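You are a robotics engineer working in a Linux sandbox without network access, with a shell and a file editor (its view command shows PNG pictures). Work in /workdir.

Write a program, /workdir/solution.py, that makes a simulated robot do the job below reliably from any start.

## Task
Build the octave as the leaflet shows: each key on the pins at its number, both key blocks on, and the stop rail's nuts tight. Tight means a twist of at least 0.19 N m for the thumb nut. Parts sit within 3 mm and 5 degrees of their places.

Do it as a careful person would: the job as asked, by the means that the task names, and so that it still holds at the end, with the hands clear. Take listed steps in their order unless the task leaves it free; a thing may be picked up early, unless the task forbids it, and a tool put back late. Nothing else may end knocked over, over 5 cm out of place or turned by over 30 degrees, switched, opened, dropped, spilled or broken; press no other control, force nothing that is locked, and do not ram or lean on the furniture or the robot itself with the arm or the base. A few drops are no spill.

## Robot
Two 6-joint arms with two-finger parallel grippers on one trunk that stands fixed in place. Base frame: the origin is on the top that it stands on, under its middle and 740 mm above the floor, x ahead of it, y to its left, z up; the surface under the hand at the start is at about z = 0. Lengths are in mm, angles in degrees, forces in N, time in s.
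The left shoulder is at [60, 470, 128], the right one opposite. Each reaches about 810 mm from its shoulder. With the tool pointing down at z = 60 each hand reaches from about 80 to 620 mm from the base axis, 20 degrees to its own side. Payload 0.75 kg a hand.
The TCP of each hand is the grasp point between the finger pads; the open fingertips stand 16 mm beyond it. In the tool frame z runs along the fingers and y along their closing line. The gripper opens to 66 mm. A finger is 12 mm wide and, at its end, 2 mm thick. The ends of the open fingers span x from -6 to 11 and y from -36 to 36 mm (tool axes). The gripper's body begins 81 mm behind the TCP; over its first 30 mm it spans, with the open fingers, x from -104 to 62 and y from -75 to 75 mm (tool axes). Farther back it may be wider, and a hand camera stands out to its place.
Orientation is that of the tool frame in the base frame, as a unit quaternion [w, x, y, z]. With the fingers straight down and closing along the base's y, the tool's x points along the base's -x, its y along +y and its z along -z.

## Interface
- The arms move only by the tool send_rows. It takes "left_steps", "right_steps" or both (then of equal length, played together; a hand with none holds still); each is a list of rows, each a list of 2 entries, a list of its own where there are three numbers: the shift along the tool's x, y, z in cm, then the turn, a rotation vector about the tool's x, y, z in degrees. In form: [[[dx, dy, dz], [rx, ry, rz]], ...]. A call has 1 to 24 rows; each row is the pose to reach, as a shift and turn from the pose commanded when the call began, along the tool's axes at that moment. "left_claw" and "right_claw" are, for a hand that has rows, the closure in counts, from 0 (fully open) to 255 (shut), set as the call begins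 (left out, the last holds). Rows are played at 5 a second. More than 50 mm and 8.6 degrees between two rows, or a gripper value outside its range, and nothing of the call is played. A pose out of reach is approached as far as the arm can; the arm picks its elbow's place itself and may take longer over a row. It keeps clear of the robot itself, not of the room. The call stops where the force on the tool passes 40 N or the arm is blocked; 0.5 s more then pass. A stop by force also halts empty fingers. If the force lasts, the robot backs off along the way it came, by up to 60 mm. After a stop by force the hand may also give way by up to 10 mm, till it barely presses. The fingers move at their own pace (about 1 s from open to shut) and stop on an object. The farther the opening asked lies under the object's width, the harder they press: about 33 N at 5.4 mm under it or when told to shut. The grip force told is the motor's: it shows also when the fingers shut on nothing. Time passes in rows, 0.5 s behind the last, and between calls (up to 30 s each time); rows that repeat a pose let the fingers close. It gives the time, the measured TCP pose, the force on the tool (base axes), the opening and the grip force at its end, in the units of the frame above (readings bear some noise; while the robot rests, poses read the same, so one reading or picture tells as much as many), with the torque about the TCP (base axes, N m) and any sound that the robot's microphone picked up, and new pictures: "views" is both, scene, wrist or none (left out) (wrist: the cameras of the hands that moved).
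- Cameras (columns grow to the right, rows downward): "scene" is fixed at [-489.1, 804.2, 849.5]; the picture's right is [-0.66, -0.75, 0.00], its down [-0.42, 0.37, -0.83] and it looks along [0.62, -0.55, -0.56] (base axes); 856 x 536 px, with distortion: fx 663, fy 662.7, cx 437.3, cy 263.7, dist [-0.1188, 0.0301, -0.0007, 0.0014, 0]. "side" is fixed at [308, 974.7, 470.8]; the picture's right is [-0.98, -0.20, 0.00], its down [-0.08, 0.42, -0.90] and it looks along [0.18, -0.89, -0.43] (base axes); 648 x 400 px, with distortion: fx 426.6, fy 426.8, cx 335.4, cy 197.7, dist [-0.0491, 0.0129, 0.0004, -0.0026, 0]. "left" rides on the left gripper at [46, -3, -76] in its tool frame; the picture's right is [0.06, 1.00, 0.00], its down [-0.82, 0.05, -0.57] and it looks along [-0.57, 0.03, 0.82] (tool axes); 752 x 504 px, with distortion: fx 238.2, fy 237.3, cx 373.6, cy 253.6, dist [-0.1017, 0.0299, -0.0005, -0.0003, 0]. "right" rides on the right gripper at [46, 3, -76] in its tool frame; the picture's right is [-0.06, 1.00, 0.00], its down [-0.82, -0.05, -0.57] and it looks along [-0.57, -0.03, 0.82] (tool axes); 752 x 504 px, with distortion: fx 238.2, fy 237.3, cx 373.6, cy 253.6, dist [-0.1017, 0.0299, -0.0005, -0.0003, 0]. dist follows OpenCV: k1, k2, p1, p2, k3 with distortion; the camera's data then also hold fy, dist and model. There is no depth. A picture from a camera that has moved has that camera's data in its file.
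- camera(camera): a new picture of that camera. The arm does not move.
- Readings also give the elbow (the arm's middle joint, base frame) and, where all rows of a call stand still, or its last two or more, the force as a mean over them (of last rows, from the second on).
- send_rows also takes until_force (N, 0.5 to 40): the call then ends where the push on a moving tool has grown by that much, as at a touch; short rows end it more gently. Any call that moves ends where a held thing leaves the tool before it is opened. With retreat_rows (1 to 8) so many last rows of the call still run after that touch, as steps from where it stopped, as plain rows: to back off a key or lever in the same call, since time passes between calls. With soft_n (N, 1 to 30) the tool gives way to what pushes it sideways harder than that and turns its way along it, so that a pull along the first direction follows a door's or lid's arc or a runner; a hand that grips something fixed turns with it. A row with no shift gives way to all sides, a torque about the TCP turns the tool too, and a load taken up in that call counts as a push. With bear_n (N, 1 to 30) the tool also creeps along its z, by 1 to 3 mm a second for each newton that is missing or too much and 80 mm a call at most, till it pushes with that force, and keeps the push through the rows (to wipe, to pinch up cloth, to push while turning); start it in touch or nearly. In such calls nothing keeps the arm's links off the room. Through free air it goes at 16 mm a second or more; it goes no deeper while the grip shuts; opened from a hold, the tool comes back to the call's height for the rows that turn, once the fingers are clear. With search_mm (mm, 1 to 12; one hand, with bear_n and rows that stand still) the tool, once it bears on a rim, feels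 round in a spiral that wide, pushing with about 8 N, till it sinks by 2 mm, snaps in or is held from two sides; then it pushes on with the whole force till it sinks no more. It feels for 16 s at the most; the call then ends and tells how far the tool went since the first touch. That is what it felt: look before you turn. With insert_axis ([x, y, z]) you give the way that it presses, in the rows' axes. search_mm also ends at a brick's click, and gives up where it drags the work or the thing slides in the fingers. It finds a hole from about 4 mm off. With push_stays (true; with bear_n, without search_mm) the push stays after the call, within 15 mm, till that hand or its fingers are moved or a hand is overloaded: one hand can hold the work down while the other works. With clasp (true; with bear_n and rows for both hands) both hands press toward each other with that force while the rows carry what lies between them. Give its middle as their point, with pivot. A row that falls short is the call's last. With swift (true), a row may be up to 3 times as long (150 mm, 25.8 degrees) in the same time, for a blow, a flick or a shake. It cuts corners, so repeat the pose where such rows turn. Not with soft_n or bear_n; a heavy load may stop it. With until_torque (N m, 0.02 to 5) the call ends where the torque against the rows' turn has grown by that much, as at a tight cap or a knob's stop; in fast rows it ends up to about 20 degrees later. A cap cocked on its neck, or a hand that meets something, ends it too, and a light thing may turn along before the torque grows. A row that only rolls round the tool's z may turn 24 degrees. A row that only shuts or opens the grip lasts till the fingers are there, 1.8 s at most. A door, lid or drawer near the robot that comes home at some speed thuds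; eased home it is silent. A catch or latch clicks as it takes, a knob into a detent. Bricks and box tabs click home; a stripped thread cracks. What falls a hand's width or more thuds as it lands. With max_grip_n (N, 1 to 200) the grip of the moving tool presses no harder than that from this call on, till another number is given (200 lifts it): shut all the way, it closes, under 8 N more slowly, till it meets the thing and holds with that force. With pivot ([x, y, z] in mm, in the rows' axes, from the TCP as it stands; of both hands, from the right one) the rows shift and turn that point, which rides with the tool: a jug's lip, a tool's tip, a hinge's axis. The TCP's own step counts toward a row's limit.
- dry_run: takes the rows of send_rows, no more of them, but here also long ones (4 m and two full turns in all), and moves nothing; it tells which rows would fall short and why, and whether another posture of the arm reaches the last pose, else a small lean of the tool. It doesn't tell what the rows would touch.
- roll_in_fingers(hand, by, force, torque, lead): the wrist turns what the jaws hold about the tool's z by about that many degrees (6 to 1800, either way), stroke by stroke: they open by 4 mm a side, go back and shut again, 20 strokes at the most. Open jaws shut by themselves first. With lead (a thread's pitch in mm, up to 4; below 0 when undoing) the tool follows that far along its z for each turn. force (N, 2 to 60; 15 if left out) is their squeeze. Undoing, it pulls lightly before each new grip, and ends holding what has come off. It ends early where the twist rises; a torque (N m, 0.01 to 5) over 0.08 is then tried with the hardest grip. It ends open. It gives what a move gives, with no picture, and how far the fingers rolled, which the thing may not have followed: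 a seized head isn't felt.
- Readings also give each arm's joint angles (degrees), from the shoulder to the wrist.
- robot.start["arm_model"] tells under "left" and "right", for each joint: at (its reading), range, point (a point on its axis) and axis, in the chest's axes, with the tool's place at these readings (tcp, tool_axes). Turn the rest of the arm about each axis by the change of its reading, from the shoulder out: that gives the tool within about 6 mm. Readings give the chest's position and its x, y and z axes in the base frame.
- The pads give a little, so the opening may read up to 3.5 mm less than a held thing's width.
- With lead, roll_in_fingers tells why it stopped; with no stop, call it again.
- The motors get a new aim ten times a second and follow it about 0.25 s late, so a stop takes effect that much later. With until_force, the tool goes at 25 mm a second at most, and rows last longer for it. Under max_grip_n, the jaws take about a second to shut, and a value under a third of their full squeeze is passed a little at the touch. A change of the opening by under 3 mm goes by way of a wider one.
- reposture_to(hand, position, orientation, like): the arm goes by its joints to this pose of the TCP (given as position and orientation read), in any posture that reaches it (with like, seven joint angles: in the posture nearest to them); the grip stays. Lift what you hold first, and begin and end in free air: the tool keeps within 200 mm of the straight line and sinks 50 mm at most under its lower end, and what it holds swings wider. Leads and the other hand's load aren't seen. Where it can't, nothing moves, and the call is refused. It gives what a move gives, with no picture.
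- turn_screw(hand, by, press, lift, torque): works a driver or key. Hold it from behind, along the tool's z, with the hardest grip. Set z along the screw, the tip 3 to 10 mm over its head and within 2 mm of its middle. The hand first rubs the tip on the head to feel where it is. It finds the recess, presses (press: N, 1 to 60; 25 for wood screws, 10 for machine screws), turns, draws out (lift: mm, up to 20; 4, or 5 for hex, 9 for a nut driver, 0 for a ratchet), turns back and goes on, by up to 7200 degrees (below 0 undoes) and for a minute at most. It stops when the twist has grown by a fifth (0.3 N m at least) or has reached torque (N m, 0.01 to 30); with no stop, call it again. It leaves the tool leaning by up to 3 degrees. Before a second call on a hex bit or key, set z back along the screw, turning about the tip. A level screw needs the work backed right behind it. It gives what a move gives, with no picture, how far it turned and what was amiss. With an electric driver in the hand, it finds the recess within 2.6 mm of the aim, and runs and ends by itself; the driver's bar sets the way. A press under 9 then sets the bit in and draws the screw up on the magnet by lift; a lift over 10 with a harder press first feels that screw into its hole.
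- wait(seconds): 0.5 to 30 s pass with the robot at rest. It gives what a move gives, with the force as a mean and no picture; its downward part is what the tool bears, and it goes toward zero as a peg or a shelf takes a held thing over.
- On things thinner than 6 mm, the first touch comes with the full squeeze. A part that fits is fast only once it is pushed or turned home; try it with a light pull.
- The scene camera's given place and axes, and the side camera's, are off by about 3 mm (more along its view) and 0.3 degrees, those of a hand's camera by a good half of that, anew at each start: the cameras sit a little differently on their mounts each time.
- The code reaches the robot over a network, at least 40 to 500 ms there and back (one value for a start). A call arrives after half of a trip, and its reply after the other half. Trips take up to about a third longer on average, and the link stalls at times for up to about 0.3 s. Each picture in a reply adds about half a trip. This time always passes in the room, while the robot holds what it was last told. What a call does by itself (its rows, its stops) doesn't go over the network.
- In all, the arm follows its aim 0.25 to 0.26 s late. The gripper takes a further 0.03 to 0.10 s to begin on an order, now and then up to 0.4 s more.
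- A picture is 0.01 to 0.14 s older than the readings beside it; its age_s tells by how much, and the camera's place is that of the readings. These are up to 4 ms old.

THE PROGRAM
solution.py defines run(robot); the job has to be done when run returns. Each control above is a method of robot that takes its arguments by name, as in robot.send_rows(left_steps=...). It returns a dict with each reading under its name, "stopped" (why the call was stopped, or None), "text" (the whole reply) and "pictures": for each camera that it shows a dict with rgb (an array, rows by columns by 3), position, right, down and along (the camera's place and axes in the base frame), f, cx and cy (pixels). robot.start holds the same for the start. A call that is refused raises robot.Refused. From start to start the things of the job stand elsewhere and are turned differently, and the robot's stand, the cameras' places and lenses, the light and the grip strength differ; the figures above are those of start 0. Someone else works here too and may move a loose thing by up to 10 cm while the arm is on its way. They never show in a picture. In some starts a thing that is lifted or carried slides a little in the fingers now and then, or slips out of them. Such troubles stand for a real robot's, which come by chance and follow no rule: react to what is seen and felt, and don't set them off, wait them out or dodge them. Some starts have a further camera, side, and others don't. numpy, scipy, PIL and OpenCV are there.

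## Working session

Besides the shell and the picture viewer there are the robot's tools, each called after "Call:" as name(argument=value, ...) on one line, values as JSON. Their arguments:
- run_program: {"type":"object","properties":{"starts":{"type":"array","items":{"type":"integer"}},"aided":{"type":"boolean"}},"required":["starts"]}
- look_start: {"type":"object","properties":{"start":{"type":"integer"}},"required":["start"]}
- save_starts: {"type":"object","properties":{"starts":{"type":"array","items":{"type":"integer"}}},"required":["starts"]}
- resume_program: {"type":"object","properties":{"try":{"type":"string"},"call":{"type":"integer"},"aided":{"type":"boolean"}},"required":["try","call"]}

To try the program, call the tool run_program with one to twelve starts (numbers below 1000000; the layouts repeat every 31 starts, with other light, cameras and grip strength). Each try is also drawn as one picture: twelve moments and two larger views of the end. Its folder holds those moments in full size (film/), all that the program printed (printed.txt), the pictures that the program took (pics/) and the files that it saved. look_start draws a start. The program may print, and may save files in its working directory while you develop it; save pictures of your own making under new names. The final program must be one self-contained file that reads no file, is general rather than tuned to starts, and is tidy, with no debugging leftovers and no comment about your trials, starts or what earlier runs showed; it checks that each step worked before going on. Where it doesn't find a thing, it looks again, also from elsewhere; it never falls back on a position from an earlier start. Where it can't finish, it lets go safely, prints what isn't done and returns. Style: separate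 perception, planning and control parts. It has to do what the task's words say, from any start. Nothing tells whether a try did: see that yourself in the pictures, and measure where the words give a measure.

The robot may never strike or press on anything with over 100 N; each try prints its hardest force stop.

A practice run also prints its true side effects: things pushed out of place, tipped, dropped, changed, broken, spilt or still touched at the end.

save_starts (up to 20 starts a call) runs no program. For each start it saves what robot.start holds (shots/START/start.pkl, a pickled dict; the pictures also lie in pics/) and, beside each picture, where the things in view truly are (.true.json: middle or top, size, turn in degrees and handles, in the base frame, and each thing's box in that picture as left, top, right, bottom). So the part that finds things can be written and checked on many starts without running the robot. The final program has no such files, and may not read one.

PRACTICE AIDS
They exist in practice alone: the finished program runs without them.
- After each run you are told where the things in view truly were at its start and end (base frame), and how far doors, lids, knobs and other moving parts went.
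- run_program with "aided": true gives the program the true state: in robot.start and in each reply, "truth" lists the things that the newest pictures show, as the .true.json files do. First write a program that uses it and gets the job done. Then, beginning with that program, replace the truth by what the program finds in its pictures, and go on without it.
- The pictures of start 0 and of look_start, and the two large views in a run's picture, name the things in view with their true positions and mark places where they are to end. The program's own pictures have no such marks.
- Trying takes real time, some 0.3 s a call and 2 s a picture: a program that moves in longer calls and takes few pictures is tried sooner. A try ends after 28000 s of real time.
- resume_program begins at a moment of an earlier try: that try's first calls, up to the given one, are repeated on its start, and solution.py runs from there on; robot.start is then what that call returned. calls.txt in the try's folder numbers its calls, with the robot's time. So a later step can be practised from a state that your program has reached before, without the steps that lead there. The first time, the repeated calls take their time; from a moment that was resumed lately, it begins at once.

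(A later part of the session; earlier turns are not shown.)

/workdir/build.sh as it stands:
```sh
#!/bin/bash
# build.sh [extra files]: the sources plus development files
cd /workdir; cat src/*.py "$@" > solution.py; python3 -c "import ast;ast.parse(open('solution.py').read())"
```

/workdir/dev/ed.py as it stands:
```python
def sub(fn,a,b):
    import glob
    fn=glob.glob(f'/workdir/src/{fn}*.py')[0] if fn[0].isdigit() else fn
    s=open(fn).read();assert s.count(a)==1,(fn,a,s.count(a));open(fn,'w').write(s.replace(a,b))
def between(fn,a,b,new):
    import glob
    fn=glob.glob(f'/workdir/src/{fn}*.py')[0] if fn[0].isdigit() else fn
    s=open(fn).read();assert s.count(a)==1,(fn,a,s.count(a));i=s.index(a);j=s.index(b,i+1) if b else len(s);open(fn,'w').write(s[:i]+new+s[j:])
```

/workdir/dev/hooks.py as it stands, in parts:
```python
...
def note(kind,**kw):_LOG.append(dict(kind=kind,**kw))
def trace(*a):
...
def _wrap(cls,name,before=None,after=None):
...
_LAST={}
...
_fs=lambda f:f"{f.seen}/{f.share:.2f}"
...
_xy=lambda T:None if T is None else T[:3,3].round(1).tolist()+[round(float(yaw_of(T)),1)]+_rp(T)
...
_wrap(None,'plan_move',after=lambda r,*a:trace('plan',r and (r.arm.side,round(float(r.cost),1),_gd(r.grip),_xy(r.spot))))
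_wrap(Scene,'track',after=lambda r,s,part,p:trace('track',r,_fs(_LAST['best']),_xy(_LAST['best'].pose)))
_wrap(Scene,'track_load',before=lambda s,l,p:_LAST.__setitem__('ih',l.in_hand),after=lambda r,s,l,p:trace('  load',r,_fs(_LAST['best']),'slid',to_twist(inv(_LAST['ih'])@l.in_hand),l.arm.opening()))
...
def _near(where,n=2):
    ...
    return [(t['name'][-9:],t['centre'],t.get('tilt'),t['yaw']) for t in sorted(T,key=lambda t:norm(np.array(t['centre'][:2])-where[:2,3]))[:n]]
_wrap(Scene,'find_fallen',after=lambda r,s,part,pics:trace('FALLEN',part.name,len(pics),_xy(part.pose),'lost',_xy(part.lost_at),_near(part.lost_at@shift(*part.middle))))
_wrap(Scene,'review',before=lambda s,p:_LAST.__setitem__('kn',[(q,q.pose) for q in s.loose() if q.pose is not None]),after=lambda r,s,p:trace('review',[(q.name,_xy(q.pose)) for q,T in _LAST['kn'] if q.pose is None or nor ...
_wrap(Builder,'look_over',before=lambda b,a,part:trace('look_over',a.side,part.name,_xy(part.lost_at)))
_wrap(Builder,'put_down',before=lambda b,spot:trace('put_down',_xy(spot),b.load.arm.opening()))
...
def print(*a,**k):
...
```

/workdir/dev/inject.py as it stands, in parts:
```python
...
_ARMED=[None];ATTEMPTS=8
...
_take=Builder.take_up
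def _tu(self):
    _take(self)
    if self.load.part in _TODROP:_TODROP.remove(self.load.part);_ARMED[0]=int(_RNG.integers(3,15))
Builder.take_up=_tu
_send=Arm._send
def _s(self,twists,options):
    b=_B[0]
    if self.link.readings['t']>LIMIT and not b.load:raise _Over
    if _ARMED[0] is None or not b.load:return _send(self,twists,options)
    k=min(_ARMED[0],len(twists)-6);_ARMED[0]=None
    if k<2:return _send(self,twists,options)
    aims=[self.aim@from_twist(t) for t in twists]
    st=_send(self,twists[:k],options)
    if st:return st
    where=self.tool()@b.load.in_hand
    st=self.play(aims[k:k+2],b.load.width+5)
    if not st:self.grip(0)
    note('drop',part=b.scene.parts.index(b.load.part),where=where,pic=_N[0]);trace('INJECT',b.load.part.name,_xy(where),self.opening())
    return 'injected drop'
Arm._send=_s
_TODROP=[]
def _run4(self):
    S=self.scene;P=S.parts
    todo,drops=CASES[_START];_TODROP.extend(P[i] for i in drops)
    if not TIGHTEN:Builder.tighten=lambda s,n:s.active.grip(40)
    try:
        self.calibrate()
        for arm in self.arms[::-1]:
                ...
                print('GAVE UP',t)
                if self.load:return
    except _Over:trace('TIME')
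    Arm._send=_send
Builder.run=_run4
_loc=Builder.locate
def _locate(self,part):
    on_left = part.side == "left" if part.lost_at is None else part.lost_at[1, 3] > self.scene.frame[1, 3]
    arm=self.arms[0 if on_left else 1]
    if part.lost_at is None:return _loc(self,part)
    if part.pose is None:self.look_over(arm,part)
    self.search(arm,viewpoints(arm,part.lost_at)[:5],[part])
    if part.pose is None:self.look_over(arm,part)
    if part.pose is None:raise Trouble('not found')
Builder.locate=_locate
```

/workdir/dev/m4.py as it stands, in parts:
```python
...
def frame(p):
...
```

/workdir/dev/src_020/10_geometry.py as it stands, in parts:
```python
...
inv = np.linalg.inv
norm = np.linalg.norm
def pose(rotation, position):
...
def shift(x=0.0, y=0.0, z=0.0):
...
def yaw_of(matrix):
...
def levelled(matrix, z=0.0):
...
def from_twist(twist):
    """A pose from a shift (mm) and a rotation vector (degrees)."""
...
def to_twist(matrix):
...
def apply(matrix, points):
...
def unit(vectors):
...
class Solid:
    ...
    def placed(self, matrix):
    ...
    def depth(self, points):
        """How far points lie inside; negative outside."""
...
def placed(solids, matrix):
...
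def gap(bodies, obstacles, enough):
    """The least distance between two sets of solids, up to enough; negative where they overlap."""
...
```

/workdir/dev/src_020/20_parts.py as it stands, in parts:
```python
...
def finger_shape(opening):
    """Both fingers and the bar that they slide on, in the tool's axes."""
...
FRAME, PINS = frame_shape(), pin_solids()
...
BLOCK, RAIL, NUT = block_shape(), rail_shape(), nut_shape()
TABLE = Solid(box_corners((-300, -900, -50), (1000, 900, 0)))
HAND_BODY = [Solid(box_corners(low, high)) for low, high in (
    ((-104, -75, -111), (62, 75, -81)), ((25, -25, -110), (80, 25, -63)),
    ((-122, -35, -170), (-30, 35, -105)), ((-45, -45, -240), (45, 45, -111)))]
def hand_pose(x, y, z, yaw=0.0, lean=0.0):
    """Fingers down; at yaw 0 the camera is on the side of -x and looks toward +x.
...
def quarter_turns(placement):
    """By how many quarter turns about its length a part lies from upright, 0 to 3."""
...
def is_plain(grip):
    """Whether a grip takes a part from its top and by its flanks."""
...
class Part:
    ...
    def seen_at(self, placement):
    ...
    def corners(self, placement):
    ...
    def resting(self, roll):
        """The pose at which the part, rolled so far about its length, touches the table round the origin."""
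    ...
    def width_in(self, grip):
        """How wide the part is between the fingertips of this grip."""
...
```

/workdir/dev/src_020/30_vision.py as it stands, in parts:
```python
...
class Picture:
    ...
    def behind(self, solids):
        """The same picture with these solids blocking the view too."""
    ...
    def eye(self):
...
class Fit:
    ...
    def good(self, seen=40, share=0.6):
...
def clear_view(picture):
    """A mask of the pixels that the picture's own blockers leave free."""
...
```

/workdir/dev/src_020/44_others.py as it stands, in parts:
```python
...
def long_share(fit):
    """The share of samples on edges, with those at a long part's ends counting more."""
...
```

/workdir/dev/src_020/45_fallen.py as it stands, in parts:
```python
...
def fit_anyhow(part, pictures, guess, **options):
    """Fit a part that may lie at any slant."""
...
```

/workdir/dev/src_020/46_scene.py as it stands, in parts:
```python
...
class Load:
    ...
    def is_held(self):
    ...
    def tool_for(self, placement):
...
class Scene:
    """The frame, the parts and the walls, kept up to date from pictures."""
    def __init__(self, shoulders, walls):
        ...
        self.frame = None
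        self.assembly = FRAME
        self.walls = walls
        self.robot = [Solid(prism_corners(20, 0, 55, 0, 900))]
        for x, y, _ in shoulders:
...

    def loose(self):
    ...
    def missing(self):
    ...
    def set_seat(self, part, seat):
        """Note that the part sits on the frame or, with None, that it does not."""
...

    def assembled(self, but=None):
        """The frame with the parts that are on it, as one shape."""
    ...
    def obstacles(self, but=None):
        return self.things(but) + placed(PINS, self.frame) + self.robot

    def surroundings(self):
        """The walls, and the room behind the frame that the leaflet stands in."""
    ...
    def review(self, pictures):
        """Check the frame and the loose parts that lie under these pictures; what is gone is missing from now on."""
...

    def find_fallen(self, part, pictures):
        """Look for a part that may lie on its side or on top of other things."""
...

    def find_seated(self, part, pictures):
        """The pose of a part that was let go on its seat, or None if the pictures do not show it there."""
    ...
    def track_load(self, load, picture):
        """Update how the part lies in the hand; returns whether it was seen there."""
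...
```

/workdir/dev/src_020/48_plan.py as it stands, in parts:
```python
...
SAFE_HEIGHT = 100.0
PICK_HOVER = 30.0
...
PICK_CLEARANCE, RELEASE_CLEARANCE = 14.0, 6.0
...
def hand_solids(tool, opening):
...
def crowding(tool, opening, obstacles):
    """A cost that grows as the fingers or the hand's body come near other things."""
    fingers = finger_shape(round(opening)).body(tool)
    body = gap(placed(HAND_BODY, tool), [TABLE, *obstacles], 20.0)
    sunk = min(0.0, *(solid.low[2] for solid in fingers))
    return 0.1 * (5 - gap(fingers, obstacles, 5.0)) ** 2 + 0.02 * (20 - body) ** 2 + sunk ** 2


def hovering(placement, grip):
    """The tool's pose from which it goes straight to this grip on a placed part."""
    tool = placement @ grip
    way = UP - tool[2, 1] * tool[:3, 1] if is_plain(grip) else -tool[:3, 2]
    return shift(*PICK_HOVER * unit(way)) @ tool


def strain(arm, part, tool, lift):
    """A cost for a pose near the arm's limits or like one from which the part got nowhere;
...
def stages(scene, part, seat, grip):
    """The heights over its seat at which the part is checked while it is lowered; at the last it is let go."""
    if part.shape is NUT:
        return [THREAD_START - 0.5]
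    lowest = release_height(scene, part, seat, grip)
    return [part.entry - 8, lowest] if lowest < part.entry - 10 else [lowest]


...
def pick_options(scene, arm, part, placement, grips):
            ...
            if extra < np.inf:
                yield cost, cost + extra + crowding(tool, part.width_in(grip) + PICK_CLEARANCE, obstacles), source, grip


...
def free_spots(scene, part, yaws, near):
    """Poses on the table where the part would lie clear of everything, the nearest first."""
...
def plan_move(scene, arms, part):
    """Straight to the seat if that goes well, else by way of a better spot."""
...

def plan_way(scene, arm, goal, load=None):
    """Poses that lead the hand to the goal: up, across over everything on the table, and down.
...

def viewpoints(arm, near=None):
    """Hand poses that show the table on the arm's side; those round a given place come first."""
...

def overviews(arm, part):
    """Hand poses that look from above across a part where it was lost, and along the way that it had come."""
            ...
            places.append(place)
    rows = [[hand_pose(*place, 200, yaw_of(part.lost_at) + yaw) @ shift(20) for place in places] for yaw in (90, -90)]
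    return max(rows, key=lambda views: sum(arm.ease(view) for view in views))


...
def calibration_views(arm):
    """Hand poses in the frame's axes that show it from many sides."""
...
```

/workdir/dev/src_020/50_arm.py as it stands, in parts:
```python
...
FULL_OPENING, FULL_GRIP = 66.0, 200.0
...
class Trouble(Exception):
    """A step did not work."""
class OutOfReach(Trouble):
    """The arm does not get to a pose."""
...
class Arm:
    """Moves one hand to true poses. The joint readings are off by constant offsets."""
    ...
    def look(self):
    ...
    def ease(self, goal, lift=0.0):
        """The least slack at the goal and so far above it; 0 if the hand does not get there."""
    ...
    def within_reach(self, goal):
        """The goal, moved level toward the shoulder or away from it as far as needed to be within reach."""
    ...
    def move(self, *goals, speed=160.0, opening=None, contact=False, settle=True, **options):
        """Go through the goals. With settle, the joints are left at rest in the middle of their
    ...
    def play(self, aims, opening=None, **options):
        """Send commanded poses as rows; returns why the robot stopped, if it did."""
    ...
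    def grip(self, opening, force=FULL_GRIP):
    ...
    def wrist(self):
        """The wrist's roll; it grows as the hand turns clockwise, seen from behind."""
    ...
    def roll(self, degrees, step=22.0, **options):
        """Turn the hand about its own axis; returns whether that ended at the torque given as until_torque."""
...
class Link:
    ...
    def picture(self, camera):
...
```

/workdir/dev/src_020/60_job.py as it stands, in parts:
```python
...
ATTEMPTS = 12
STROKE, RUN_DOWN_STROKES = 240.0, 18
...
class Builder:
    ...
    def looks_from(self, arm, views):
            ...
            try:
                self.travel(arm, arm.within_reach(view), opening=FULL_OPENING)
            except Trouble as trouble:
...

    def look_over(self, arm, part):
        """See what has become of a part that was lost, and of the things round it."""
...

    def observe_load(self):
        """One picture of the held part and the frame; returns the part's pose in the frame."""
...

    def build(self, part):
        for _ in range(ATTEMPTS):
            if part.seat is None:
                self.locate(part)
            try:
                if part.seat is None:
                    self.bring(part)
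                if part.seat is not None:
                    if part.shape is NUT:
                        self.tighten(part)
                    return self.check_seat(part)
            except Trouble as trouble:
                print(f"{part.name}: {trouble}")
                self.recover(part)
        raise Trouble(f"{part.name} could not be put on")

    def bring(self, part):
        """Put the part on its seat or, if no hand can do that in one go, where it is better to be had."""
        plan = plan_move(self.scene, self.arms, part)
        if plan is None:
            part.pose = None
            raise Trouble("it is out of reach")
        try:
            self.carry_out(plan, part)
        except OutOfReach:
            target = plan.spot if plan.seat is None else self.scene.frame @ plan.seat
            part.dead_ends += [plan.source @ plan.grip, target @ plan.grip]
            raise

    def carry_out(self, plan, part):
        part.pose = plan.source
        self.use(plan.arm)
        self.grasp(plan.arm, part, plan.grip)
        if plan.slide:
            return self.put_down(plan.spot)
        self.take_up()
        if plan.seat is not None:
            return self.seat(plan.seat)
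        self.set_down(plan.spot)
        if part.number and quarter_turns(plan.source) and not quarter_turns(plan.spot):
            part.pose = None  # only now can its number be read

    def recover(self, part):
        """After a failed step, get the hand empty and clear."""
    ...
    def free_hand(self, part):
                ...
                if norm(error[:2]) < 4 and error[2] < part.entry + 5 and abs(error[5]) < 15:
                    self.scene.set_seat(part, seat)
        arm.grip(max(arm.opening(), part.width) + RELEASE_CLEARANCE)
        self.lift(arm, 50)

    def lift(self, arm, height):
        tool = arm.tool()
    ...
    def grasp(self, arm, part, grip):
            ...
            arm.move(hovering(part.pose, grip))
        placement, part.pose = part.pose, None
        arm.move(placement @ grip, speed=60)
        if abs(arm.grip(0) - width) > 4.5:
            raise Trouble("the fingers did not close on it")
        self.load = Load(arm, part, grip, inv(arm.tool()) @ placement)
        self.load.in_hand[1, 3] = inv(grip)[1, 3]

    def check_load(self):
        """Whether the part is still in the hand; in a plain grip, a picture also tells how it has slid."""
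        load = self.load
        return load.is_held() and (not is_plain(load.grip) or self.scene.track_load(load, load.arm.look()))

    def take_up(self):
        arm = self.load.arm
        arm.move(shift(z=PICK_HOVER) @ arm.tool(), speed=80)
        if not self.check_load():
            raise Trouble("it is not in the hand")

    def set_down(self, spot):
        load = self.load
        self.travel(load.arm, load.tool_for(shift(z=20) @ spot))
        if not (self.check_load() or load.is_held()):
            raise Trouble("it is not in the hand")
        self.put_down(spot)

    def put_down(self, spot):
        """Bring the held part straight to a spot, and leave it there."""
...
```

View /workdir/v/a.png

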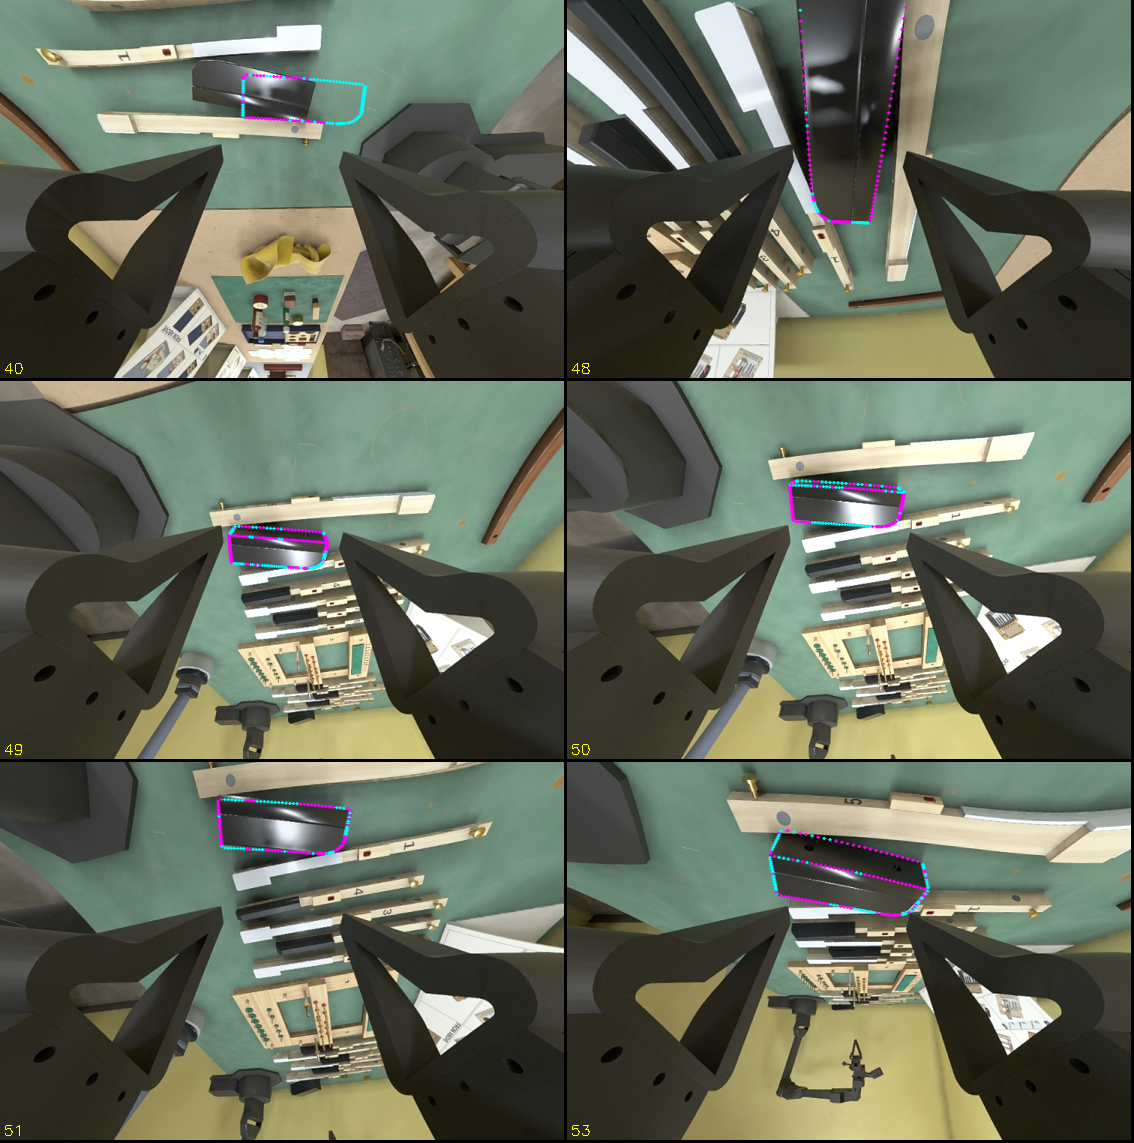

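```bash
cd /workdir; grep -n "def gap" -B2 -A22 src/10_geometry.py; grep -n "def long_share" -A8 src/*.py; grep -n "def bar_places" -A32 src/44_others.py; grep -n "def frame_shape" -A40 src/20_parts.py
```

```text
114-        return -(points @ self.planes[:, :3].T + self.planes[:, 3]).max(-1)
115-
116:    def gap_to(self, other):
117-        """How far the other body at least stays outside one of this body's planes."""
118-        return (other.corners @ self.planes[:, :3].T + self.planes[:, 3]).min(0).max()
119-
120-    def hides(self, points, eye, grow):
121-        """Whether the body, grown by so many mm, lies between the points and the eye."""
122-        rate = (eye - points) @ self.planes[:, :3].T
123-        room = grow - points @ self.planes[:, :3].T - self.planes[:, 3]
124-        along = room / np.where(np.abs(rate) < 1e-9, 1e-9, rate)
125-        enter = np.where(rate < -1e-9, along, 0.0).max(1)
126-        leave = np.where(rate >= -1e-9, along, 1.0).min(1)
127-        return leave > np.maximum(enter, 0.004)
128-
129-
130-def placed(solids, matrix):
131-    return [solid.placed(matrix) for solid in solids]
132-
133-
134:def gap(bodies, obstacles, enough):
135-    """The least distance between two sets of solids, up to enough; negative where they overlap."""
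136-    least = enough
137-    lows, highs = np.reshape([o.low for o in obstacles], (-1, 3)), np.reshape([o.high for o in obstacles], (-1, 3))
138-    for body in bodies:
139-        rough = np.maximum(lows - body.high, body.low - highs).max(1)
140-        for i in np.flatnonzero(rough < least):
141-            least = min(least, max(rough[i], body.gap_to(obstacles[i]), obstacles[i].gap_to(body)))
142-    return least
143-
144-
src/44_others.py:73:def long_share(fit):
src/44_others.py-74-    """The share of samples on edges, with those at a long part's ends counting more."""
src/44_others.py-75-    return (fit.share + end_share(fit)) / 2
src/44_others.py-76-
src/44_others.py-77-
src/44_others.py-78-def end_share(fit):
src/44_others.py-79-    """The share of the samples near a long part's ends that lie on edges."""
src/44_others.py-80-    hits = np.concatenate([m.hits(fit.pose)[np.abs(m.points[:, 0]) > 55] for m in fit.matches])
src/44_others.py-81-    return hits.sum() / (len(hits) + 3)
32:def bar_places(picture, z, length, width, colour, ignore, count):
33-    """Rough poses of level rectangles of that size and colour, the clearest first."""
34-    step = 2.0
35-    colours, valid, points = near_view(picture, z, step, 1.4 * picture.eye[2])
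36-    if valid.sum() < 500:
37-        return []
38-    layers = np.dstack([colour(*against_mat(colours, valid)) * valid, valid]).astype(np.float32)
39-    size, long, wide = layers.shape[0], round(length / step), round(width / step)
40-    peaks = []
41-    for yaw in np.arange(0, 180, 600 / length) if length > width else [0]:
42-        spin = cv2.getRotationMatrix2D((size / 2, size / 2), -yaw, 1)
43-        turned = cv2.warpAffine(layers, spin, (size, size))
44-
45-        def mean(rows, columns, offset=(0, 0), unseen=0.3):
46-            total = np.roll(cv2.blur(turned, (columns, rows)), offset, (0, 1))
47-            return (total[..., 0] + 0.2 * unseen) / (total[..., 1] + 0.2)
48-        sides = [mean(long, 4, (0, k * (wide // 2 + 4))) for k in (1, -1)]
49-        ends = [mean(4, wide, (k * (long // 2 + 4), 0)) for k in (1, -1)]
50-        merit = mean(long - 2, wide - 2, unseen=0.0) - 0.3 * sum(sides) - 0.15 * sum(ends)
51-        tops = np.argwhere((merit > 0.15) & (merit >= cv2.dilate(merit, np.ones((9, 9)))))
52-        for (row, column), (c, r) in zip(tops, np.c_[tops[:, ::-1], np.ones(len(tops))] @ cv2.invertAffineTransform(spin).T):
53-            peaks.append((merit[row, column], *(points[0, 0, :2] + step * np.array([r, c])), yaw))
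54-    chosen = []
55-    for _, x, y, yaw in sorted(peaks, reverse=True):
56-        if len(chosen) < count and all(norm(p[:2, 3] - (x, y)) > 25 for p in chosen) and not ignore((x, y, z - 3)):
57-            chosen.append(flat(x, y, yaw))
58-    return chosen
59-
60-
61-def either_way(shape, pictures, guesses, blockers=()):
62-    """The fits of the shape as guessed and turned end for end, the better one first."""
63-    fits = [[], []]
64-    for guess in guesses:
135:def frame_shape():
136-    shape = Shape()
137-    for x0, x1, z in ((-174, -86, BOARD_TOP), (-8, 28, 29), (116, 174, 26.9)):
138-        shape.box((x0, -126, 0), (x1, 126, z))
139-        shape.rim(x0, x1, -126, 126, z, LIGHTER, "lr", 5)
140-        shape.rim(x0, x1, -82, 82, z, LIGHTER, "fb", 6)
141-    for y0, y1 in ((-126, -82.1), (82.1, 126)):
142-        shape.box((-174, y0, 0), (174, y1, BOARD_TOP))
143-        for x0, x1 in ((-86, -8), (28, 116)):
144-            shape.rim(x0, x1, y0, y1, BOARD_TOP, LIGHTER, "lr", 5)
145-        for x, z, side in ((-174, BOARD_TOP, "f"), (-8, 29, "f"), (116, 26.9, "f"), (174, 26.9, "b")):
146-            shape.rim(x, x, y0, y1, z, LIGHTER, side, 4)
147-        shape.rim(28, 28, y0, y1, 29, LIGHTER, "b", 4, weight=0.3)
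148-    shape.box((122.2, -86, 0), (152, 86, 30.8))
149-    shape.rim(122.2, 152, -86, 86, 30.8, DARKER, step=6, outline=True)
150-    for number in KEYS:
151-        x, y = balance_pin_x(number), stick_y(number)
152-        shape.disc(x, y, 29, KEY_BED, 5.0, DARKER, 8)
153-        shape.rod(x, y, 38, 60, 1.8, 8)
154-        radius, count = (9.35, 12) if number in NATURALS else (6.05, 8)
155-        shape.disc(*front_pin(number), BOARD_TOP, 20.9, radius, DARKER, count)
156-    for sign in (1, -1):
157-        shape.rod(STUD_X, sign * STUD_Y, 64, 80, 2.5, 3)
158-        shape.box((STUD_X - 5, sign * STUD_Y - 5, COLLAR_TOP - 5), (STUD_X + 5, sign * STUD_Y + 5, COLLAR_TOP))
159-    return shape
160-
161-
162-def key_shape(number):
163-    """A key, with its origin under the stick's middle line."""
164-    shape = Shape()
165-    half = (stick_pitch(number) - 1.0) / 2
166-    natural = number in NATURALS
167-    shape.box((-176 if natural else -124.8, -half, 0), (154.2, half, STICK_TOP))
168-    shape.box((-8.9, -half, 0), (31, half, BUTTON_TOP))
169-    shape.box((131, -3.5, 24), (138, 3.5, 35.4))
170-    shape.rim(32, 154.2, -half, half, STICK_TOP, LIGHTER, "lr")
171-    shape.rim(32, 154.2, -half, half, STICK_TOP, LIGHTER, "b", 2)
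172-    shape.rim(-27, -9, -half, half, STICK_TOP, LIGHTER, "lr", 3)
173-    shape.rim(-8.9, 31, -half, half, BUTTON_TOP, LIGHTER, "lr", 3)
174-    shape.rim(-8.9, 31, -half, half, BUTTON_TOP, LIGHTER, "fb", 2, weight=0.5)
175-    x = balance_pin_x(number)
```

```bash
cd /workdir; python3 - <<'E'
exec(open('dev/ed.py').read())
# --- planning
sub('48','''    fingers = finger_shape(round(opening)).body(tool)
    body = gap(placed(HAND_BODY, tool), [TABLE, *obstacles], 20.0)
    sunk = min(0.0, *(solid.low[2] for solid in fingers))
    return 0.1 * (5 - gap(fingers, obstacles, 5.0)) ** 2 + 0.02 * (20 - body) ** 2 + sunk ** 2
''','''    fingers = finger_shape(round(opening)).body(tool)
    room, body = gap(fingers, obstacles, 5.0), gap(placed(HAND_BODY, tool), [TABLE, *obstacles], 20.0)
    sunk = min(0.0, *(solid.low[2] for solid in fingers))
    return 0.1 * (5 - room) ** 2 + 3 * max(0.0, 1 - room) + 0.02 * (20 - body) ** 2 + sunk ** 2


def pick_opening(tool, width, obstacles):
    """The cost of a pick and the opening for it, which is narrower where other things stand close."""
    best = (np.inf, None)
    for penalty, clearance in ((0.0, PICK_CLEARANCE), (0.8, 9.0), (2.0, 5.0)):
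        if penalty < best[0]:
            best = min(best, (penalty + crowding(tool, width + clearance, obstacles), width + clearance))
    return best
''')
sub('48','''                yield cost, cost + extra + crowding(tool, part.width_in(grip) + PICK_CLEARANCE, obstacles), source, grip
''','''                yield cost, cost + extra + pick_opening(tool, part.width_in(grip), obstacles)[0], source, grip
''')
sub('48','''def plan_way(scene''','''def in_the_way(scene, part, plan):
    """The loose part that has to be moved first, since it leaves the fingers no room; or None."""
    if part.corners(part.pose)[:, 2].min() > 4 or abs(part.pose[2, 0]) > 0.05:
        return None
    solids, needed = part.shape.body(part.pose), 15.0
    if plan:
        solids, needed = hand_solids(plan.source @ plan.grip, part.width_in(plan.grip) + 5), 1.0
    gaps = {other: gap(solids, other.shape.body(other.pose), needed) for other in scene.loose()
            if other is not part and other.pose is not None}
    return min((other for other in gaps if gaps[other] < needed), key=gaps.get, default=None)


def resting_place(scene, load):
    """Where to leave a held part: where it lay, if that was flat on the table, or else on the nearest free spot."""
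    part, source = load.part, load.part.last_seen
    if np.abs(source[2, :3]).max() > 0.999 and part.corners(source)[:, 2].min() < 4:
        return source
    lying = min((part.resting(roll) for roll in (0, 90, 180, 270)), key=lambda lying: (lying @ load.grip)[2, 2])
    obstacles = scene.obstacles(but=part) + scene.surroundings()
    for spot in free_spots(scene, part, yaw_of(source) + np.array([0, 45, -45, 90, -90]), source[:2, 3]):
        tool = spot @ lying @ load.grip
        if strain(load.arm, part, tool, SAFE_HEIGHT) + crowding(tool, load.width + PICK_CLEARANCE, obstacles) < 3:
            return spot @ lying
    return source


def way_up(scene, load):
    """Tool poses that lift a part which has just been gripped, with a step aside if it lies under something."""
    part, tool = load.part, load.arm.tool()
    obstacles = scene.obstacles(but=part)

    def rubbing(step):
        return 0.2 * norm(step) - sum(gap(part.shape.body(shift(*step, z) @ tool @ load.in_hand), obstacles, 0.0) for z in (6, 12, 20))
    aside = levelled(tool @ load.in_hand)[:2, 1]
    step = min((aside * distance for distance in (0, 3, -3, 6, -6)), key=rubbing)
    return [shift(*step, 4) @ tool] * bool(step.any()) + [shift(*step, PICK_HOVER) @ tool]


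def plan_way(scene''')
sub('48','''def viewpoints(arm''','''def clear_view(scene, arm, view):
    """The view, moved toward the open as far as needed to be within reach and clear of the walls and the leaflet."""
    toward = unit((330, arm.outward * 300) - view[:2, 3])
    for step in range(0, 200, 15):
        moved = arm.within_reach(shift(*step * toward) @ view)
        if gap(placed(HAND_BODY, moved), scene.surroundings(), 12.0) >= 12.0:
            return moved
    raise OutOfReach(f"the {arm.side} hand has no room at {view[:3, 3].round()}")


def viewpoints(arm''')
sub('48','''def overviews(arm, part):''','''def overviews(scene, arm, part):''')
sub('48','''    return max(rows, key=lambda views: sum(arm.ease(view) for view in views))
''','''    return max(rows, key=lambda views: sum(min(arm.ease(view), 15) + gap(placed(HAND_BODY, view), scene.surroundings(), 12.0) / 4
                                           for view in views))
''')
# --- scene
sub('46','''        self.assembly = FRAME
        self.walls''','''        self.assembly = FRAME
        self.falls = []
        self.walls''')
sub('46','''        return self.things(but) + placed(PINS, self.frame) + self.robot
''','''        """All that a hand has to keep clear of; a part that has gone out of sight may still be where it was."""
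        hidden = [solid for part in self.missing() if part is not but and part.last_seen is not None
                  for solid in part.shape.body(part.last_seen)]
        return self.things(but) + hidden + placed(PINS, self.frame) + self.robot
''')
sub('46','''    def assembled(self, but=None):''','''    def take_as_seated(self, part, placement):
        """If a part at this pose is on its pins, or about to slide down them, note that it sits there."""
        for seat in part.seats:
            error = to_twist(inv(self.frame @ seat) @ placement)
            if norm(error[:2]) < 4 and error[2] < part.entry + 5 and norm(error[3:]) < 18:
                return self.set_seat(part, seat)

    def haunts(self, part):
        """Where a part that was lost may be: there, or where others fell that it can be taken for."""
        places = []
        for place in [part.lost_at, *(place for other, place in self.falls[::-1] if other.width == part.width)]:
            if place is not None and all(norm(place[:2, 3] - other[:2, 3]) > 70 for other in places):
                places.append(place)
        return places[:4]

    def assembled(self, but=None):''')
between('46','    def find_fallen(self','    def find_seated(','''    def find_fallen(self, parts, pictures):
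        """Look for parts that may lie on their side or on top of other things; the best fits come first."""
        things = self.things() + self.robot
        pictures = [picture.behind(self.robot) for picture in pictures]

        def ignore(spot):
            far = min(norm(picture.eye[:2] - spot[:2]) for picture in pictures) > 260
            return far or any(solid.depth(np.array(spot)) > -4 for solid in things)
        found = []
        for part in parts:
            finder = {BLOCK: fallen_block_fits, RAIL: toppled_rail_fits, NUT: fallen_nut_fits}.get(part.shape, fallen_key_fits)
            for rough in [*finder(pictures, part, ignore), fit_anyhow(part, pictures, part.last_seen)]:
                fit = fit_anyhow(part, pictures, rough.pose, reaches=(2.5, 1.5), blockers=things)
                if fit.good(90 if part.shape is NUT else 200, 0.6):
                    found.append((part, fit))
        for part, fit in sorted(found, key=lambda pair: -long_share(pair[1])):
            if part.pose is None and self._has_room(part, fit.pose):
                part.seen_at(fit.pose)

    def _has_room(self, part, placement):
        core = apply(placement, np.linspace(-0.8, 0.8, 25)[:, None] * (part.length / 2, 0, 0) + part.middle)
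        free = all(solid.depth(core).max() < 0 for solid in self.things() + self.robot)
        return free and part.corners(placement)[:, 2].min() > -6

''')
# --- job
sub('60','''                self.travel(arm, arm.within_reach(view), opening=FULL_OPENING)''','''                self.travel(arm, clear_view(self.scene, arm, view), opening=FULL_OPENING)''')
between('60','    def look_over(self','    def observe_load(','''    def look_over(self, part):
        """See what has become of a part that was lost, and of the things round it."""
        scene, arm = self.scene, self.arms_for(part)[0]
        pictures = list(self.looks_from(arm, overviews(scene, arm, part)))
        wanted = [other for other in scene.loose() if other is part or other.pose is not None]
        scene.review(pictures)
        self.study(arm, takewhile(lambda _: any(other.pose is None for other in wanted), pictures))
        if pictures:
            scene.find_fallen([other for other in wanted if other.pose is None], pictures)

    def arms_for(self, part):
        """Both arms, first the one on whose side the part is likely to be."""
        on_left = part.side == "left" if part.lost_at is None else part.lost_at[1, 3] > self.scene.frame[1, 3]
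        return self.arms if on_left else self.arms[::-1]

    def locate(self, part):
        """Look where the part was lost, and then all round, nearest first, till it is found."""
        haunts = self.scene.haunts(part)
        for arm in self.arms_for(part) * 2:
            for part.lost_at in takewhile(lambda _: part.pose is None, haunts):
                self.look_over(part)
            self.search(arm, viewpoints(arm, part.last_seen), [part])
        if part.pose is None:
            raise Trouble(f"{part.name} was not found")

''')
between('60','    def build(self','    def carry_out(','''    def build(self, part):
        for _ in range(ATTEMPTS):
            if part.seat is None:
                self.locate(part)
                if part.shape is NUT:
                    self.scene.take_as_seated(part, part.pose)
            try:
                if part.seat is None:
                    self.bring(part)
                if part.seat is not None:
                    if part.shape is NUT:
                        self.tighten(part)
                    return self.check_seat(part)
            except Trouble as trouble:
                print(f"{part.name}: {trouble}")
                self.recover()
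        raise Trouble(f"{part.name} could not be put on")

    def bring(self, part):
        """Put the part on its seat or, if no hand can do that in one go, where it is better to be had.
        A part that is in the way is moved first."""
        scene = self.scene
        plan = plan_move(scene, self.arms, part)
        other = in_the_way(scene, part, plan)
        clearing = other and (plan_righting if quarter_turns(other.pose) else plan_fetch)(scene, self.arms, other)
        if clearing:
            part, plan = other, clearing
        if plan is None:
            part.pose = None
            raise Trouble("it is out of reach")
        try:
            self.carry_out(plan, part)
        except OutOfReach:
            target = plan.spot if plan.seat is None else scene.frame @ plan.seat
            part.dead_ends += [plan.source @ plan.grip, target @ plan.grip]
            raise

''')
between('60','    def recover(self','    def lift(','''    def recover(self):
        """After a failed step, get the hand empty and clear."""
        for _ in range(3 if self.active else 0):
            try:
                return self.free_hand(self.active, self.load)
            except Trouble as trouble:
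                print(f"In freeing the hand, {trouble}")

    def free_hand(self, arm, load):
        if load and load.is_held() and load.part.seat is None:
            self.lift(arm, 50)
            return self.set_down(resting_place(self.scene, load))
        if load and load.part.seat is None:
            load.part.lost_at = arm.tool() @ load.in_hand
            self.scene.falls.append((load.part, load.part.lost_at))
            self.scene.take_as_seated(load.part, load.part.lost_at)
        self.load = None
        arm.grip(max(arm.opening(), load.width if load else 0.0) + RELEASE_CLEARANCE)
        self.lift(arm, 50)

''')
sub('60','''        if self.load:
            self.recover(self.load.part)
''','''        if self.load:
            self.recover()
''')
sub('60','''        placement, part.pose = part.pose, None
        arm.move(placement @ grip, speed=60)
''','''        placement, part.pose = part.pose, None
        opening = pick_opening(placement @ grip, width, self.scene.obstacles(but=part))[1]
        if opening < width + PICK_CLEARANCE:
            arm.grip(opening)
        arm.move(placement @ grip, speed=60)
''')
between('60','    def check_load(self','    def put_down(','''    def check_load(self):
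        """Make sure that the part is still in the hand; in a plain grip, a picture also tells how it has slid."""
        load = self.load
        if not load.is_held():
            raise Trouble(f"{load.part.name} is not in the hand")
        if is_plain(load.grip):
            self.scene.track_load(load, load.arm.look())

    def take_up(self):
        self.load.arm.move(*way_up(self.scene, self.load), speed=80)
        self.check_load()

    def set_down(self, spot):
        self.travel(self.load.arm, self.load.tool_for(shift(z=20) @ spot))
        self.check_load()
        self.put_down(spot)

''')
sub('60','''                if part.shape is NUT:
                    arm.roll(np.clip(STROKE / 2 - arm.wrist(), 0, STROKE), 11, until_torque=SNUG)
                self.let_go(RELEASE_CLEARANCE)
                return scene.set_seat(part, seat)
''','''                scene.set_seat(part, seat)
                if part.shape is NUT:
                    arm.roll(np.clip(STROKE / 2 - arm.wrist(), 0, STROKE), 11, until_torque=SNUG)
                return self.let_go(RELEASE_CLEARANCE)
''')
sub('60','''        if part.number and quarter_turns(plan.source) and not quarter_turns(plan.spot):
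            part.pose = None  # only now can its number be read
''','''        if part.number and quarter_turns(plan.source) and not quarter_turns(plan.spot):
            part.pose = None  # only now can its number be read
            self.scene.falls.append((part, plan.source))
''')
H='/workdir/dev/hooks.py'
sub(H,"_wrap(Scene,'find_fallen',after=lambda r,s,part,pics:trace('FALLEN',part.name,len(pics),_xy(part.pose),'lost',_xy(part.lost_at),_near(part.lost_at@shift(*part.middle))))",
"_wrap(Scene,'find_fallen',after=lambda r,s,parts,pics:[trace('FALLEN',part.name,len(pics),_xy(part.pose),'true',_near(part.lost_at@shift(*part.middle))) for part in parts])")
sub(H,"before=lambda b,a,part:trace('look_over',a.side,","before=lambda b,part:trace('look_over',")
sub(H,"_wrap(Scene,'track',after=lambda r,s,part,p:trace('track',r,_fs(_LAST['best']),_xy(_LAST['best'].pose)))",
"_wrap(Scene,'refit',after=lambda r,*a:_LAST.setdefault('refits',[]).append(r))\n_wrap(Scene,'track',before=lambda *a:_LAST.__setitem__('refits',[]),after=lambda r,s,part,p:trace('track',r,[(_fs(f),_xy(f.pose)) for f in _LAST['refits']]))\n_wrap(None,'in_the_way',after=lambda r,*a:r and trace('IN THE WAY',r.name))\n_wrap(None,'way_up',after=lambda r,*a:len(r)>1 and trace('ASIDE',(r[0]-a[1].arm.tool())[:2,3]))")
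I='/workdir/dev/inject.py'
between(I,"_loc=Builder.locate",None,'''_loc=Builder.locate
def _locate(self,part):
    if part.lost_at is None:return _loc(self,part)
    for part.lost_at in takewhile(lambda _: part.pose is None, self.scene.haunts(part)[:2]):self.look_over(part)
    arm=self.arms_for(part)[0]
    self.search(arm,viewpoints(arm,part.last_seen)[:4],[part])
    if part.pose is None:raise Trouble('not found')
Builder.locate=_locate
''')
E
python3 dev/names.py; grep -n "take_as_seated\|def seat" -A0 src/*.py
```

```text
undefined set()
unused []
unknown attrs set()
src/46_scene.py:51:    def take_as_seated(self, part, placement):
--
src/48_plan.py:123:def seating_cost(scene, part, seat, grip):
--
src/60_job.py:154:                    self.scene.take_as_seated(part, part.pose)
--
src/60_job.py:215:            self.scene.take_as_seated(load.part, load.part.lost_at)
--
src/60_job.py:297:    def seat(self, seat):
```

```bash
cd /workdir; python3 - <<'E'
exec(open('dev/ed.py').read())
between('60','    def look_over(self','    def arms_for(','''    def look_over(self, part, attempt):
        """See what has become of a part that was lost, and of the things round it."""
        scene, arm = self.scene, self.arms_for(part)[0]
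        pictures = list(self.looks_from(arm, overviews(scene, arm, part, attempt)))
        wanted = [other for other in scene.loose() if other is part or other.pose is not None]
        scene.review(pictures)
        self.study(arm, takewhile(lambda _: any(other.pose is None for other in wanted), pictures))
        if pictures:
            scene.find_fallen([other for other in wanted if other.pose is None], pictures)

''')
between('60','        haunts = self.scene.haunts(part)','        if part.pose is None:\n            raise Trouble(f"{part.name} was not','''        haunts = self.scene.haunts(part)
        for attempt, arm in enumerate(self.arms_for(part) * 2):
            for place in takewhile(lambda _: part.pose is None, haunts):
                part.lost_at = place
                self.look_over(part, attempt)
            self.search(arm, viewpoints(arm, *haunts[:1]), [part])
''')
sub('48','''def overviews(scene, arm, part):
    """Hand poses that look from above across a part where it was lost, and along the way that it had come."""
''','''def overviews(scene, arm, part, attempt):
    """Hand poses that look from above across a part where it was lost, and along the way that it had come.
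    Each attempt has another height and heading."""
    height, heading = ((200, 0), (165, 25), (220, -25), (150, 0))[attempt]
''')
sub('48','''hand_pose(*place, 200, yaw_of(part.lost_at) + yaw) @ shift(20)''','''hand_pose(*place, height, yaw_of(part.lost_at) + heading + yaw) @ shift(20)''')
sub('48','''    part, tool = load.part, load.arm.tool()
    obstacles = scene.obstacles(but=part)

    def rubbing(step):
        return 0.2 * norm(step) - sum(gap(part.shape.body(shift(*step, z) @ tool @ load.in_hand), obstacles, 0.0) for z in (6, 12, 20))
    aside = levelled(tool @ load.in_hand)[:2, 1]
''','''    tool, things = load.arm.tool(), scene.things(but=load.part)
    held = tool @ load.in_hand

    def rubbing(step):
        return 0.3 * norm(step) - sum(gap(load.part.shape.body(shift(*step, z) @ held), things, 0.0) for z in (6, 12, 20))
    aside = levelled(held)[:2, 1]
''')
H='/workdir/dev/hooks.py'
sub(H,"before=lambda b,part:trace('look_over',","before=lambda b,part,at:trace('look_over',at,")
I='/workdir/dev/inject.py'
between(I,"    for part.lost_at in takewhile","    if part.pose is None:raise",'''    haunts=self.scene.haunts(part)
    for attempt in (0,1):
        for place in takewhile(lambda _: part.pose is None, haunts[:2]):
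            part.lost_at=place;self.look_over(part,attempt)
        arm=self.arms_for(part)[0]
        if not attempt:self.search(arm,viewpoints(arm,haunts[0])[:3],[part])
''')
between(I,"def _tu(self):","_TODROP=[]",'''def _tu(self):
    _take(self);_ARMED[0]=None
    if self.load.part in _TODROP and is_plain(self.load.grip):_TODROP.remove(self.load.part);_ARMED[0]=int(_RNG.integers(*ROWS))
Builder.take_up=_tu
_send=Arm._send
def _s(self,twists,options):
    b=_B[0]
    if self.link.readings['t']>LIMIT and not b.load:raise _Over
    if _ARMED[0] is None or not b.load:return _send(self,twists,options)
    n=len(twists);last=np.abs(twists[-1]-twists[max(0,n-3)]).max()<3
    if n<7:return _send(self,twists,options)
    if _ARMED[0]>=n-2 and not last:
        _ARMED[0]-=n;return _send(self,twists,options)
    k=int(np.clip(_ARMED[0],1,n-5));_ARMED[0]=None
    aims=[self.aim@from_twist(t) for t in twists]
    st=_send(self,twists[:k],options)
    if st:return st
    where=self.tool()@b.load.in_hand
    st=self.play(aims[k:k+2],b.load.width+5)
    if not st:self.grip(0)
    note('drop',part=b.scene.parts.index(b.load.part),where=where,pic=_N[0]);trace('INJECT',b.load.part.name,_xy(where),self.opening())
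    return 'injected drop'
Arm._send=_s
''')
sub(I,"    if not TIGHTEN:Builder.tighten=lambda s,n:s.active.grip(40)\n","    if not TIGHTEN:\n        Builder.tighten=lambda s,n:(s.stroke(n,STROKE,11,SNUG,LIGHT_GRIP),s.active.grip(40));ip=Scene.in_place;Scene.in_place=lambda s,p,T:T is not None if p.shape is NUT else ip(s,p,T)\n")
E
cat dev/p6.py; python3 dev/names.py
```

```text
from p1 import *
import sys
Arm.read_joints=lambda s:s.q-s.offsets
Arm.opening=lambda s:s.op
def go(arm,*goals):
    r=arm.route(goals,220.)
    if r is None:raise Trouble(f'no route {goals[-1][:3,3].round()}')
    arm.q=r[-1];return r
def travel(S,arm,goal,load=None,notes=None):
    way=plan_way(S,arm,goal,load);r=go(arm,*way)
    carried=hand_solids(np.eye(4),arm.op)+(load.part.shape.body(load.in_hand) if load else [])
    g=min(gap(placed(carried,arm.kinematics.forward(j)),S.surroundings()+S.robot,25.) for j in r)
    if g<-8 and g<min(gap(placed(carried,arm.kinematics.forward(j)),S.surroundings()+S.robot,25.) for j in r[[0,-1]])-8:
        O=S.surroundings()+S.robot;G=np.array([[[gap([c],[o],25.) for o in O] for c in placed(carried,arm.kinematics.forward(j))] for j in r]);i,c,o=np.unravel_index(G.argmin(),G.shape);T=arm.kinematics.forward(r[i])
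        notes.append(f'squeeze {g:.0f} way{len(way)} row{i}/{len(r)} body{c} obst{o} at {T[:3,3].round()} yaw {yaw_of(arm.kinematics.forward(r[0])):.0f}>{yaw_of(T):.0f}>{yaw_of(goal):.0f}')
def job(S,arms,parts):
    notes=[]
    for a in arms:a.q=a.kinematics.solve(hand_pose(330,a.outward*400,210));a.op=66
    active=None
    for p in parts:
        if p.pose is None:continue
        for k in range(3):
            pl=plan_move(S,arms,p)
            if pl is None:notes.append(p.name+' NONE');break
            a=pl.arm;n=[]
            try:
                if active not in(None,a):travel(S,active,hand_pose(330,active.outward*400,210),notes=n)
                active=a;a.op=p.width+14;p.pose=pl.source
                travel(S,a,shift(z=30)@pl.source@pl.grip,notes=n);go(a,pl.source@pl.grip);load=Load(a,p,pl.grip,inv(pl.grip));a.op=p.width;p.pose=None
                if pl.slide:go(a,pl.spot@pl.grip)
                else:
                    go(a,shift(z=30)@a.tool())
                    if pl.seat is None:travel(S,a,shift(z=20)@pl.spot@pl.grip,load,n);go(a,pl.spot@pl.grip)
                    else:
                        clear=max(p.entry+12,STUD_TOP+6-pl.seat[2,3]);travel(S,a,a.within_reach(S.frame@shift(z=clear)@pl.seat@pl.grip),load,n)
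                        go(a,S.frame@shift(z=p.entry+3.5)@pl.seat@pl.grip,S.frame@pl.seat@pl.grip)
                t=a.tool();go(a,a.within_reach(shift(z=25)@t),a.within_reach(shift(z=50)@t))
            except Trouble as t:n.append(f'TROUBLE {t}');a.q=a.kinematics.solve(hand_pose(330,a.outward*400,210))
            if pl.cost>8:n.append(f'cost {pl.cost:.0f}')
            notes+=[p.name+': '+x for x in n]
            if pl.seat is None:p.seen_at(pl.spot)
            else:S.set_seat(p,pl.seat);break
    return notes
if __name__=='__main__':
  for s in map(int,sys.argv[1:]):
    S,arms=scene_from_truth(s%31);t0=time.time();rng=np.random.default_rng(s)
    if s>=31:
        for a in arms:a.offsets=rng.normal(0,1,6)*(1,.7,.7,3,1.5,3)
    n=job(S,arms,S.parts)
    if n:print(s,f'{time.time()-t0:.0f}s',' | '.join(n),flush=True)
undefined set()
unused []
unknown attrs set()
```

```bash
cd /workdir/dev; python3 - <<'E'
exec(open('ed.py').read())
sub('/workdir/dev/p6.py',"            a=pl.arm;n=[]\n","            a=pl.arm;n=[];o=in_the_way(S,p,pl)\n            if o:n.append('INWAY '+o.name)\n")
sub('/workdir/dev/p6.py',"    active=None\n","""    active=None
    for a in arms:
        for i,v in enumerate([S.frame@x for x in calibration_views(a)]+viewpoints(a)):
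            try:d=norm(clear_view(S,a,v)[:3,3]-a.within_reach(v)[:3,3])
            except Trouble:d=999
            if d>(10 if i<6 else 50):notes.append(f'view {a.side[0]}{i} moved {d:.0f}')
""")
E
(timeout 400 python3 p6.py $(seq 31 45) > /tmp/k.txt 2>&1 & timeout 400 python3 p6.py $(seq 46 61) > /tmp/k2.txt 2>&1; wait); cut -c1-330 /tmp/k.txt /tmp/k2.txt
```

```text
31 24s view l12 moved 84 | view r12 moved 84
32 28s view l12 moved 69 | view r12 moved 69
33 22s view l12 moved 84 | view r12 moved 84
34 30s view l12 moved 114 | view r12 moved 114
35 21s view l12 moved 69 | view r12 moved 69
36 24s view l12 moved 99 | view r12 moved 99
37 31s view l12 moved 114 | view r12 moved 114
38 21s view l12 moved 69 | view r12 moved 69
39 26s view l12 moved 84 | view r12 moved 84
40 27s view l12 moved 84 | view r12 moved 84
41 23s view l12 moved 84 | view r12 moved 84
42 22s view l12 moved 84 | view r12 moved 84
43 27s view l12 moved 114 | view r12 moved 114 | right key block: cost 13
44 21s view l12 moved 84 | view r12 moved 84
45 16s view l12 moved 84 | view r12 moved 84
46 23s view l12 moved 98 | view r12 moved 99
47 28s view l12 moved 69 | view r12 moved 69 | stop rail: cost 9
48 32s view l12 moved 129 | view r12 moved 128
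49 20s view l12 moved 69 | view r12 moved 69
50 39s view l12 moved 84 | view r12 moved 84
51 23s view l12 moved 69 | view r12 moved 69
52 22s view l12 moved 69 | view r12 moved 69
53 30s view l12 moved 69 | view r12 moved 69
54 27s view l12 moved 99 | view r12 moved 99
55 21s view l12 moved 129 | view r12 moved 129
56 15s view l12 moved 84 | view r12 moved 84
57 17s view l12 moved 69 | view r12 moved 69
58 27s view l12 moved 174 | view r12 moved 174 | stop rail: squeeze -16 way5 row8/23 body11 obst0 at [369. 355. 120.] yaw 165>140>87
59 15s view l12 moved 69 | view r12 moved 69
60 23s view l12 moved 99 | view r12 moved 99
61 23s view l12 moved 69 | view r12 moved 69
```

```bash
cd /workdir; python3 - <<'E'
exec(open('dev/ed.py').read())
between('48','def clear_view(','    raise OutOfReach(f"the {arm.side} hand has no room','''def clear_view(scene, arm, view):
    """The nearest view that is within reach and clear of the walls and the leaflet."""
    tall = scene.surroundings()
    for step in sorted(product(range(-160, 161, 16), repeat=2), key=norm):
        moved = arm.within_reach(shift(*step) @ view)
        if gap(placed(HAND_BODY, moved), tall, 12.0) >= 12.0:
            return moved
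''')
E
cd dev; timeout 100 python3 p6.py 31 58 48; cd ..
cat > /tmp/cfg.py <<'E'

SEED=1;LIMIT=2050;TIGHTEN=False;ROWS=(2,24)
_r=np.random.default_rng(int(__import__('re').search(r'start(\d+)',__import__('os').getcwd())[1]))
_D=[int(_r.integers(0,6)),int(_r.integers(6,12)),int(_r.integers(12,14)),14,15,15,16,16]
class CASES:
    def __class_getitem__(c,s):return range(17),_D
E
./build.sh dev/hooks.py /tmp/cfg.py dev/inject.py; python3 - <<'E'
import os
os.chdir('/tmp/start5')
exec(open('/workdir/solution.py').read())
print(CASES[5],file=__import__('sys').stdout)
E
cp -r src dev/src_021
```

```text
31 21s view r12 moved 90
58 24s view l12 moved 79 | view r12 moved 63 | stop rail: squeeze -16 way5 row8/23 body11 obst0 at [369. 355. 120.] yaw 165>140>87
48 21s view r12 moved 127
(range(0, 17), [4, 10, 12, 14, 15, 15, 16, 16])
```

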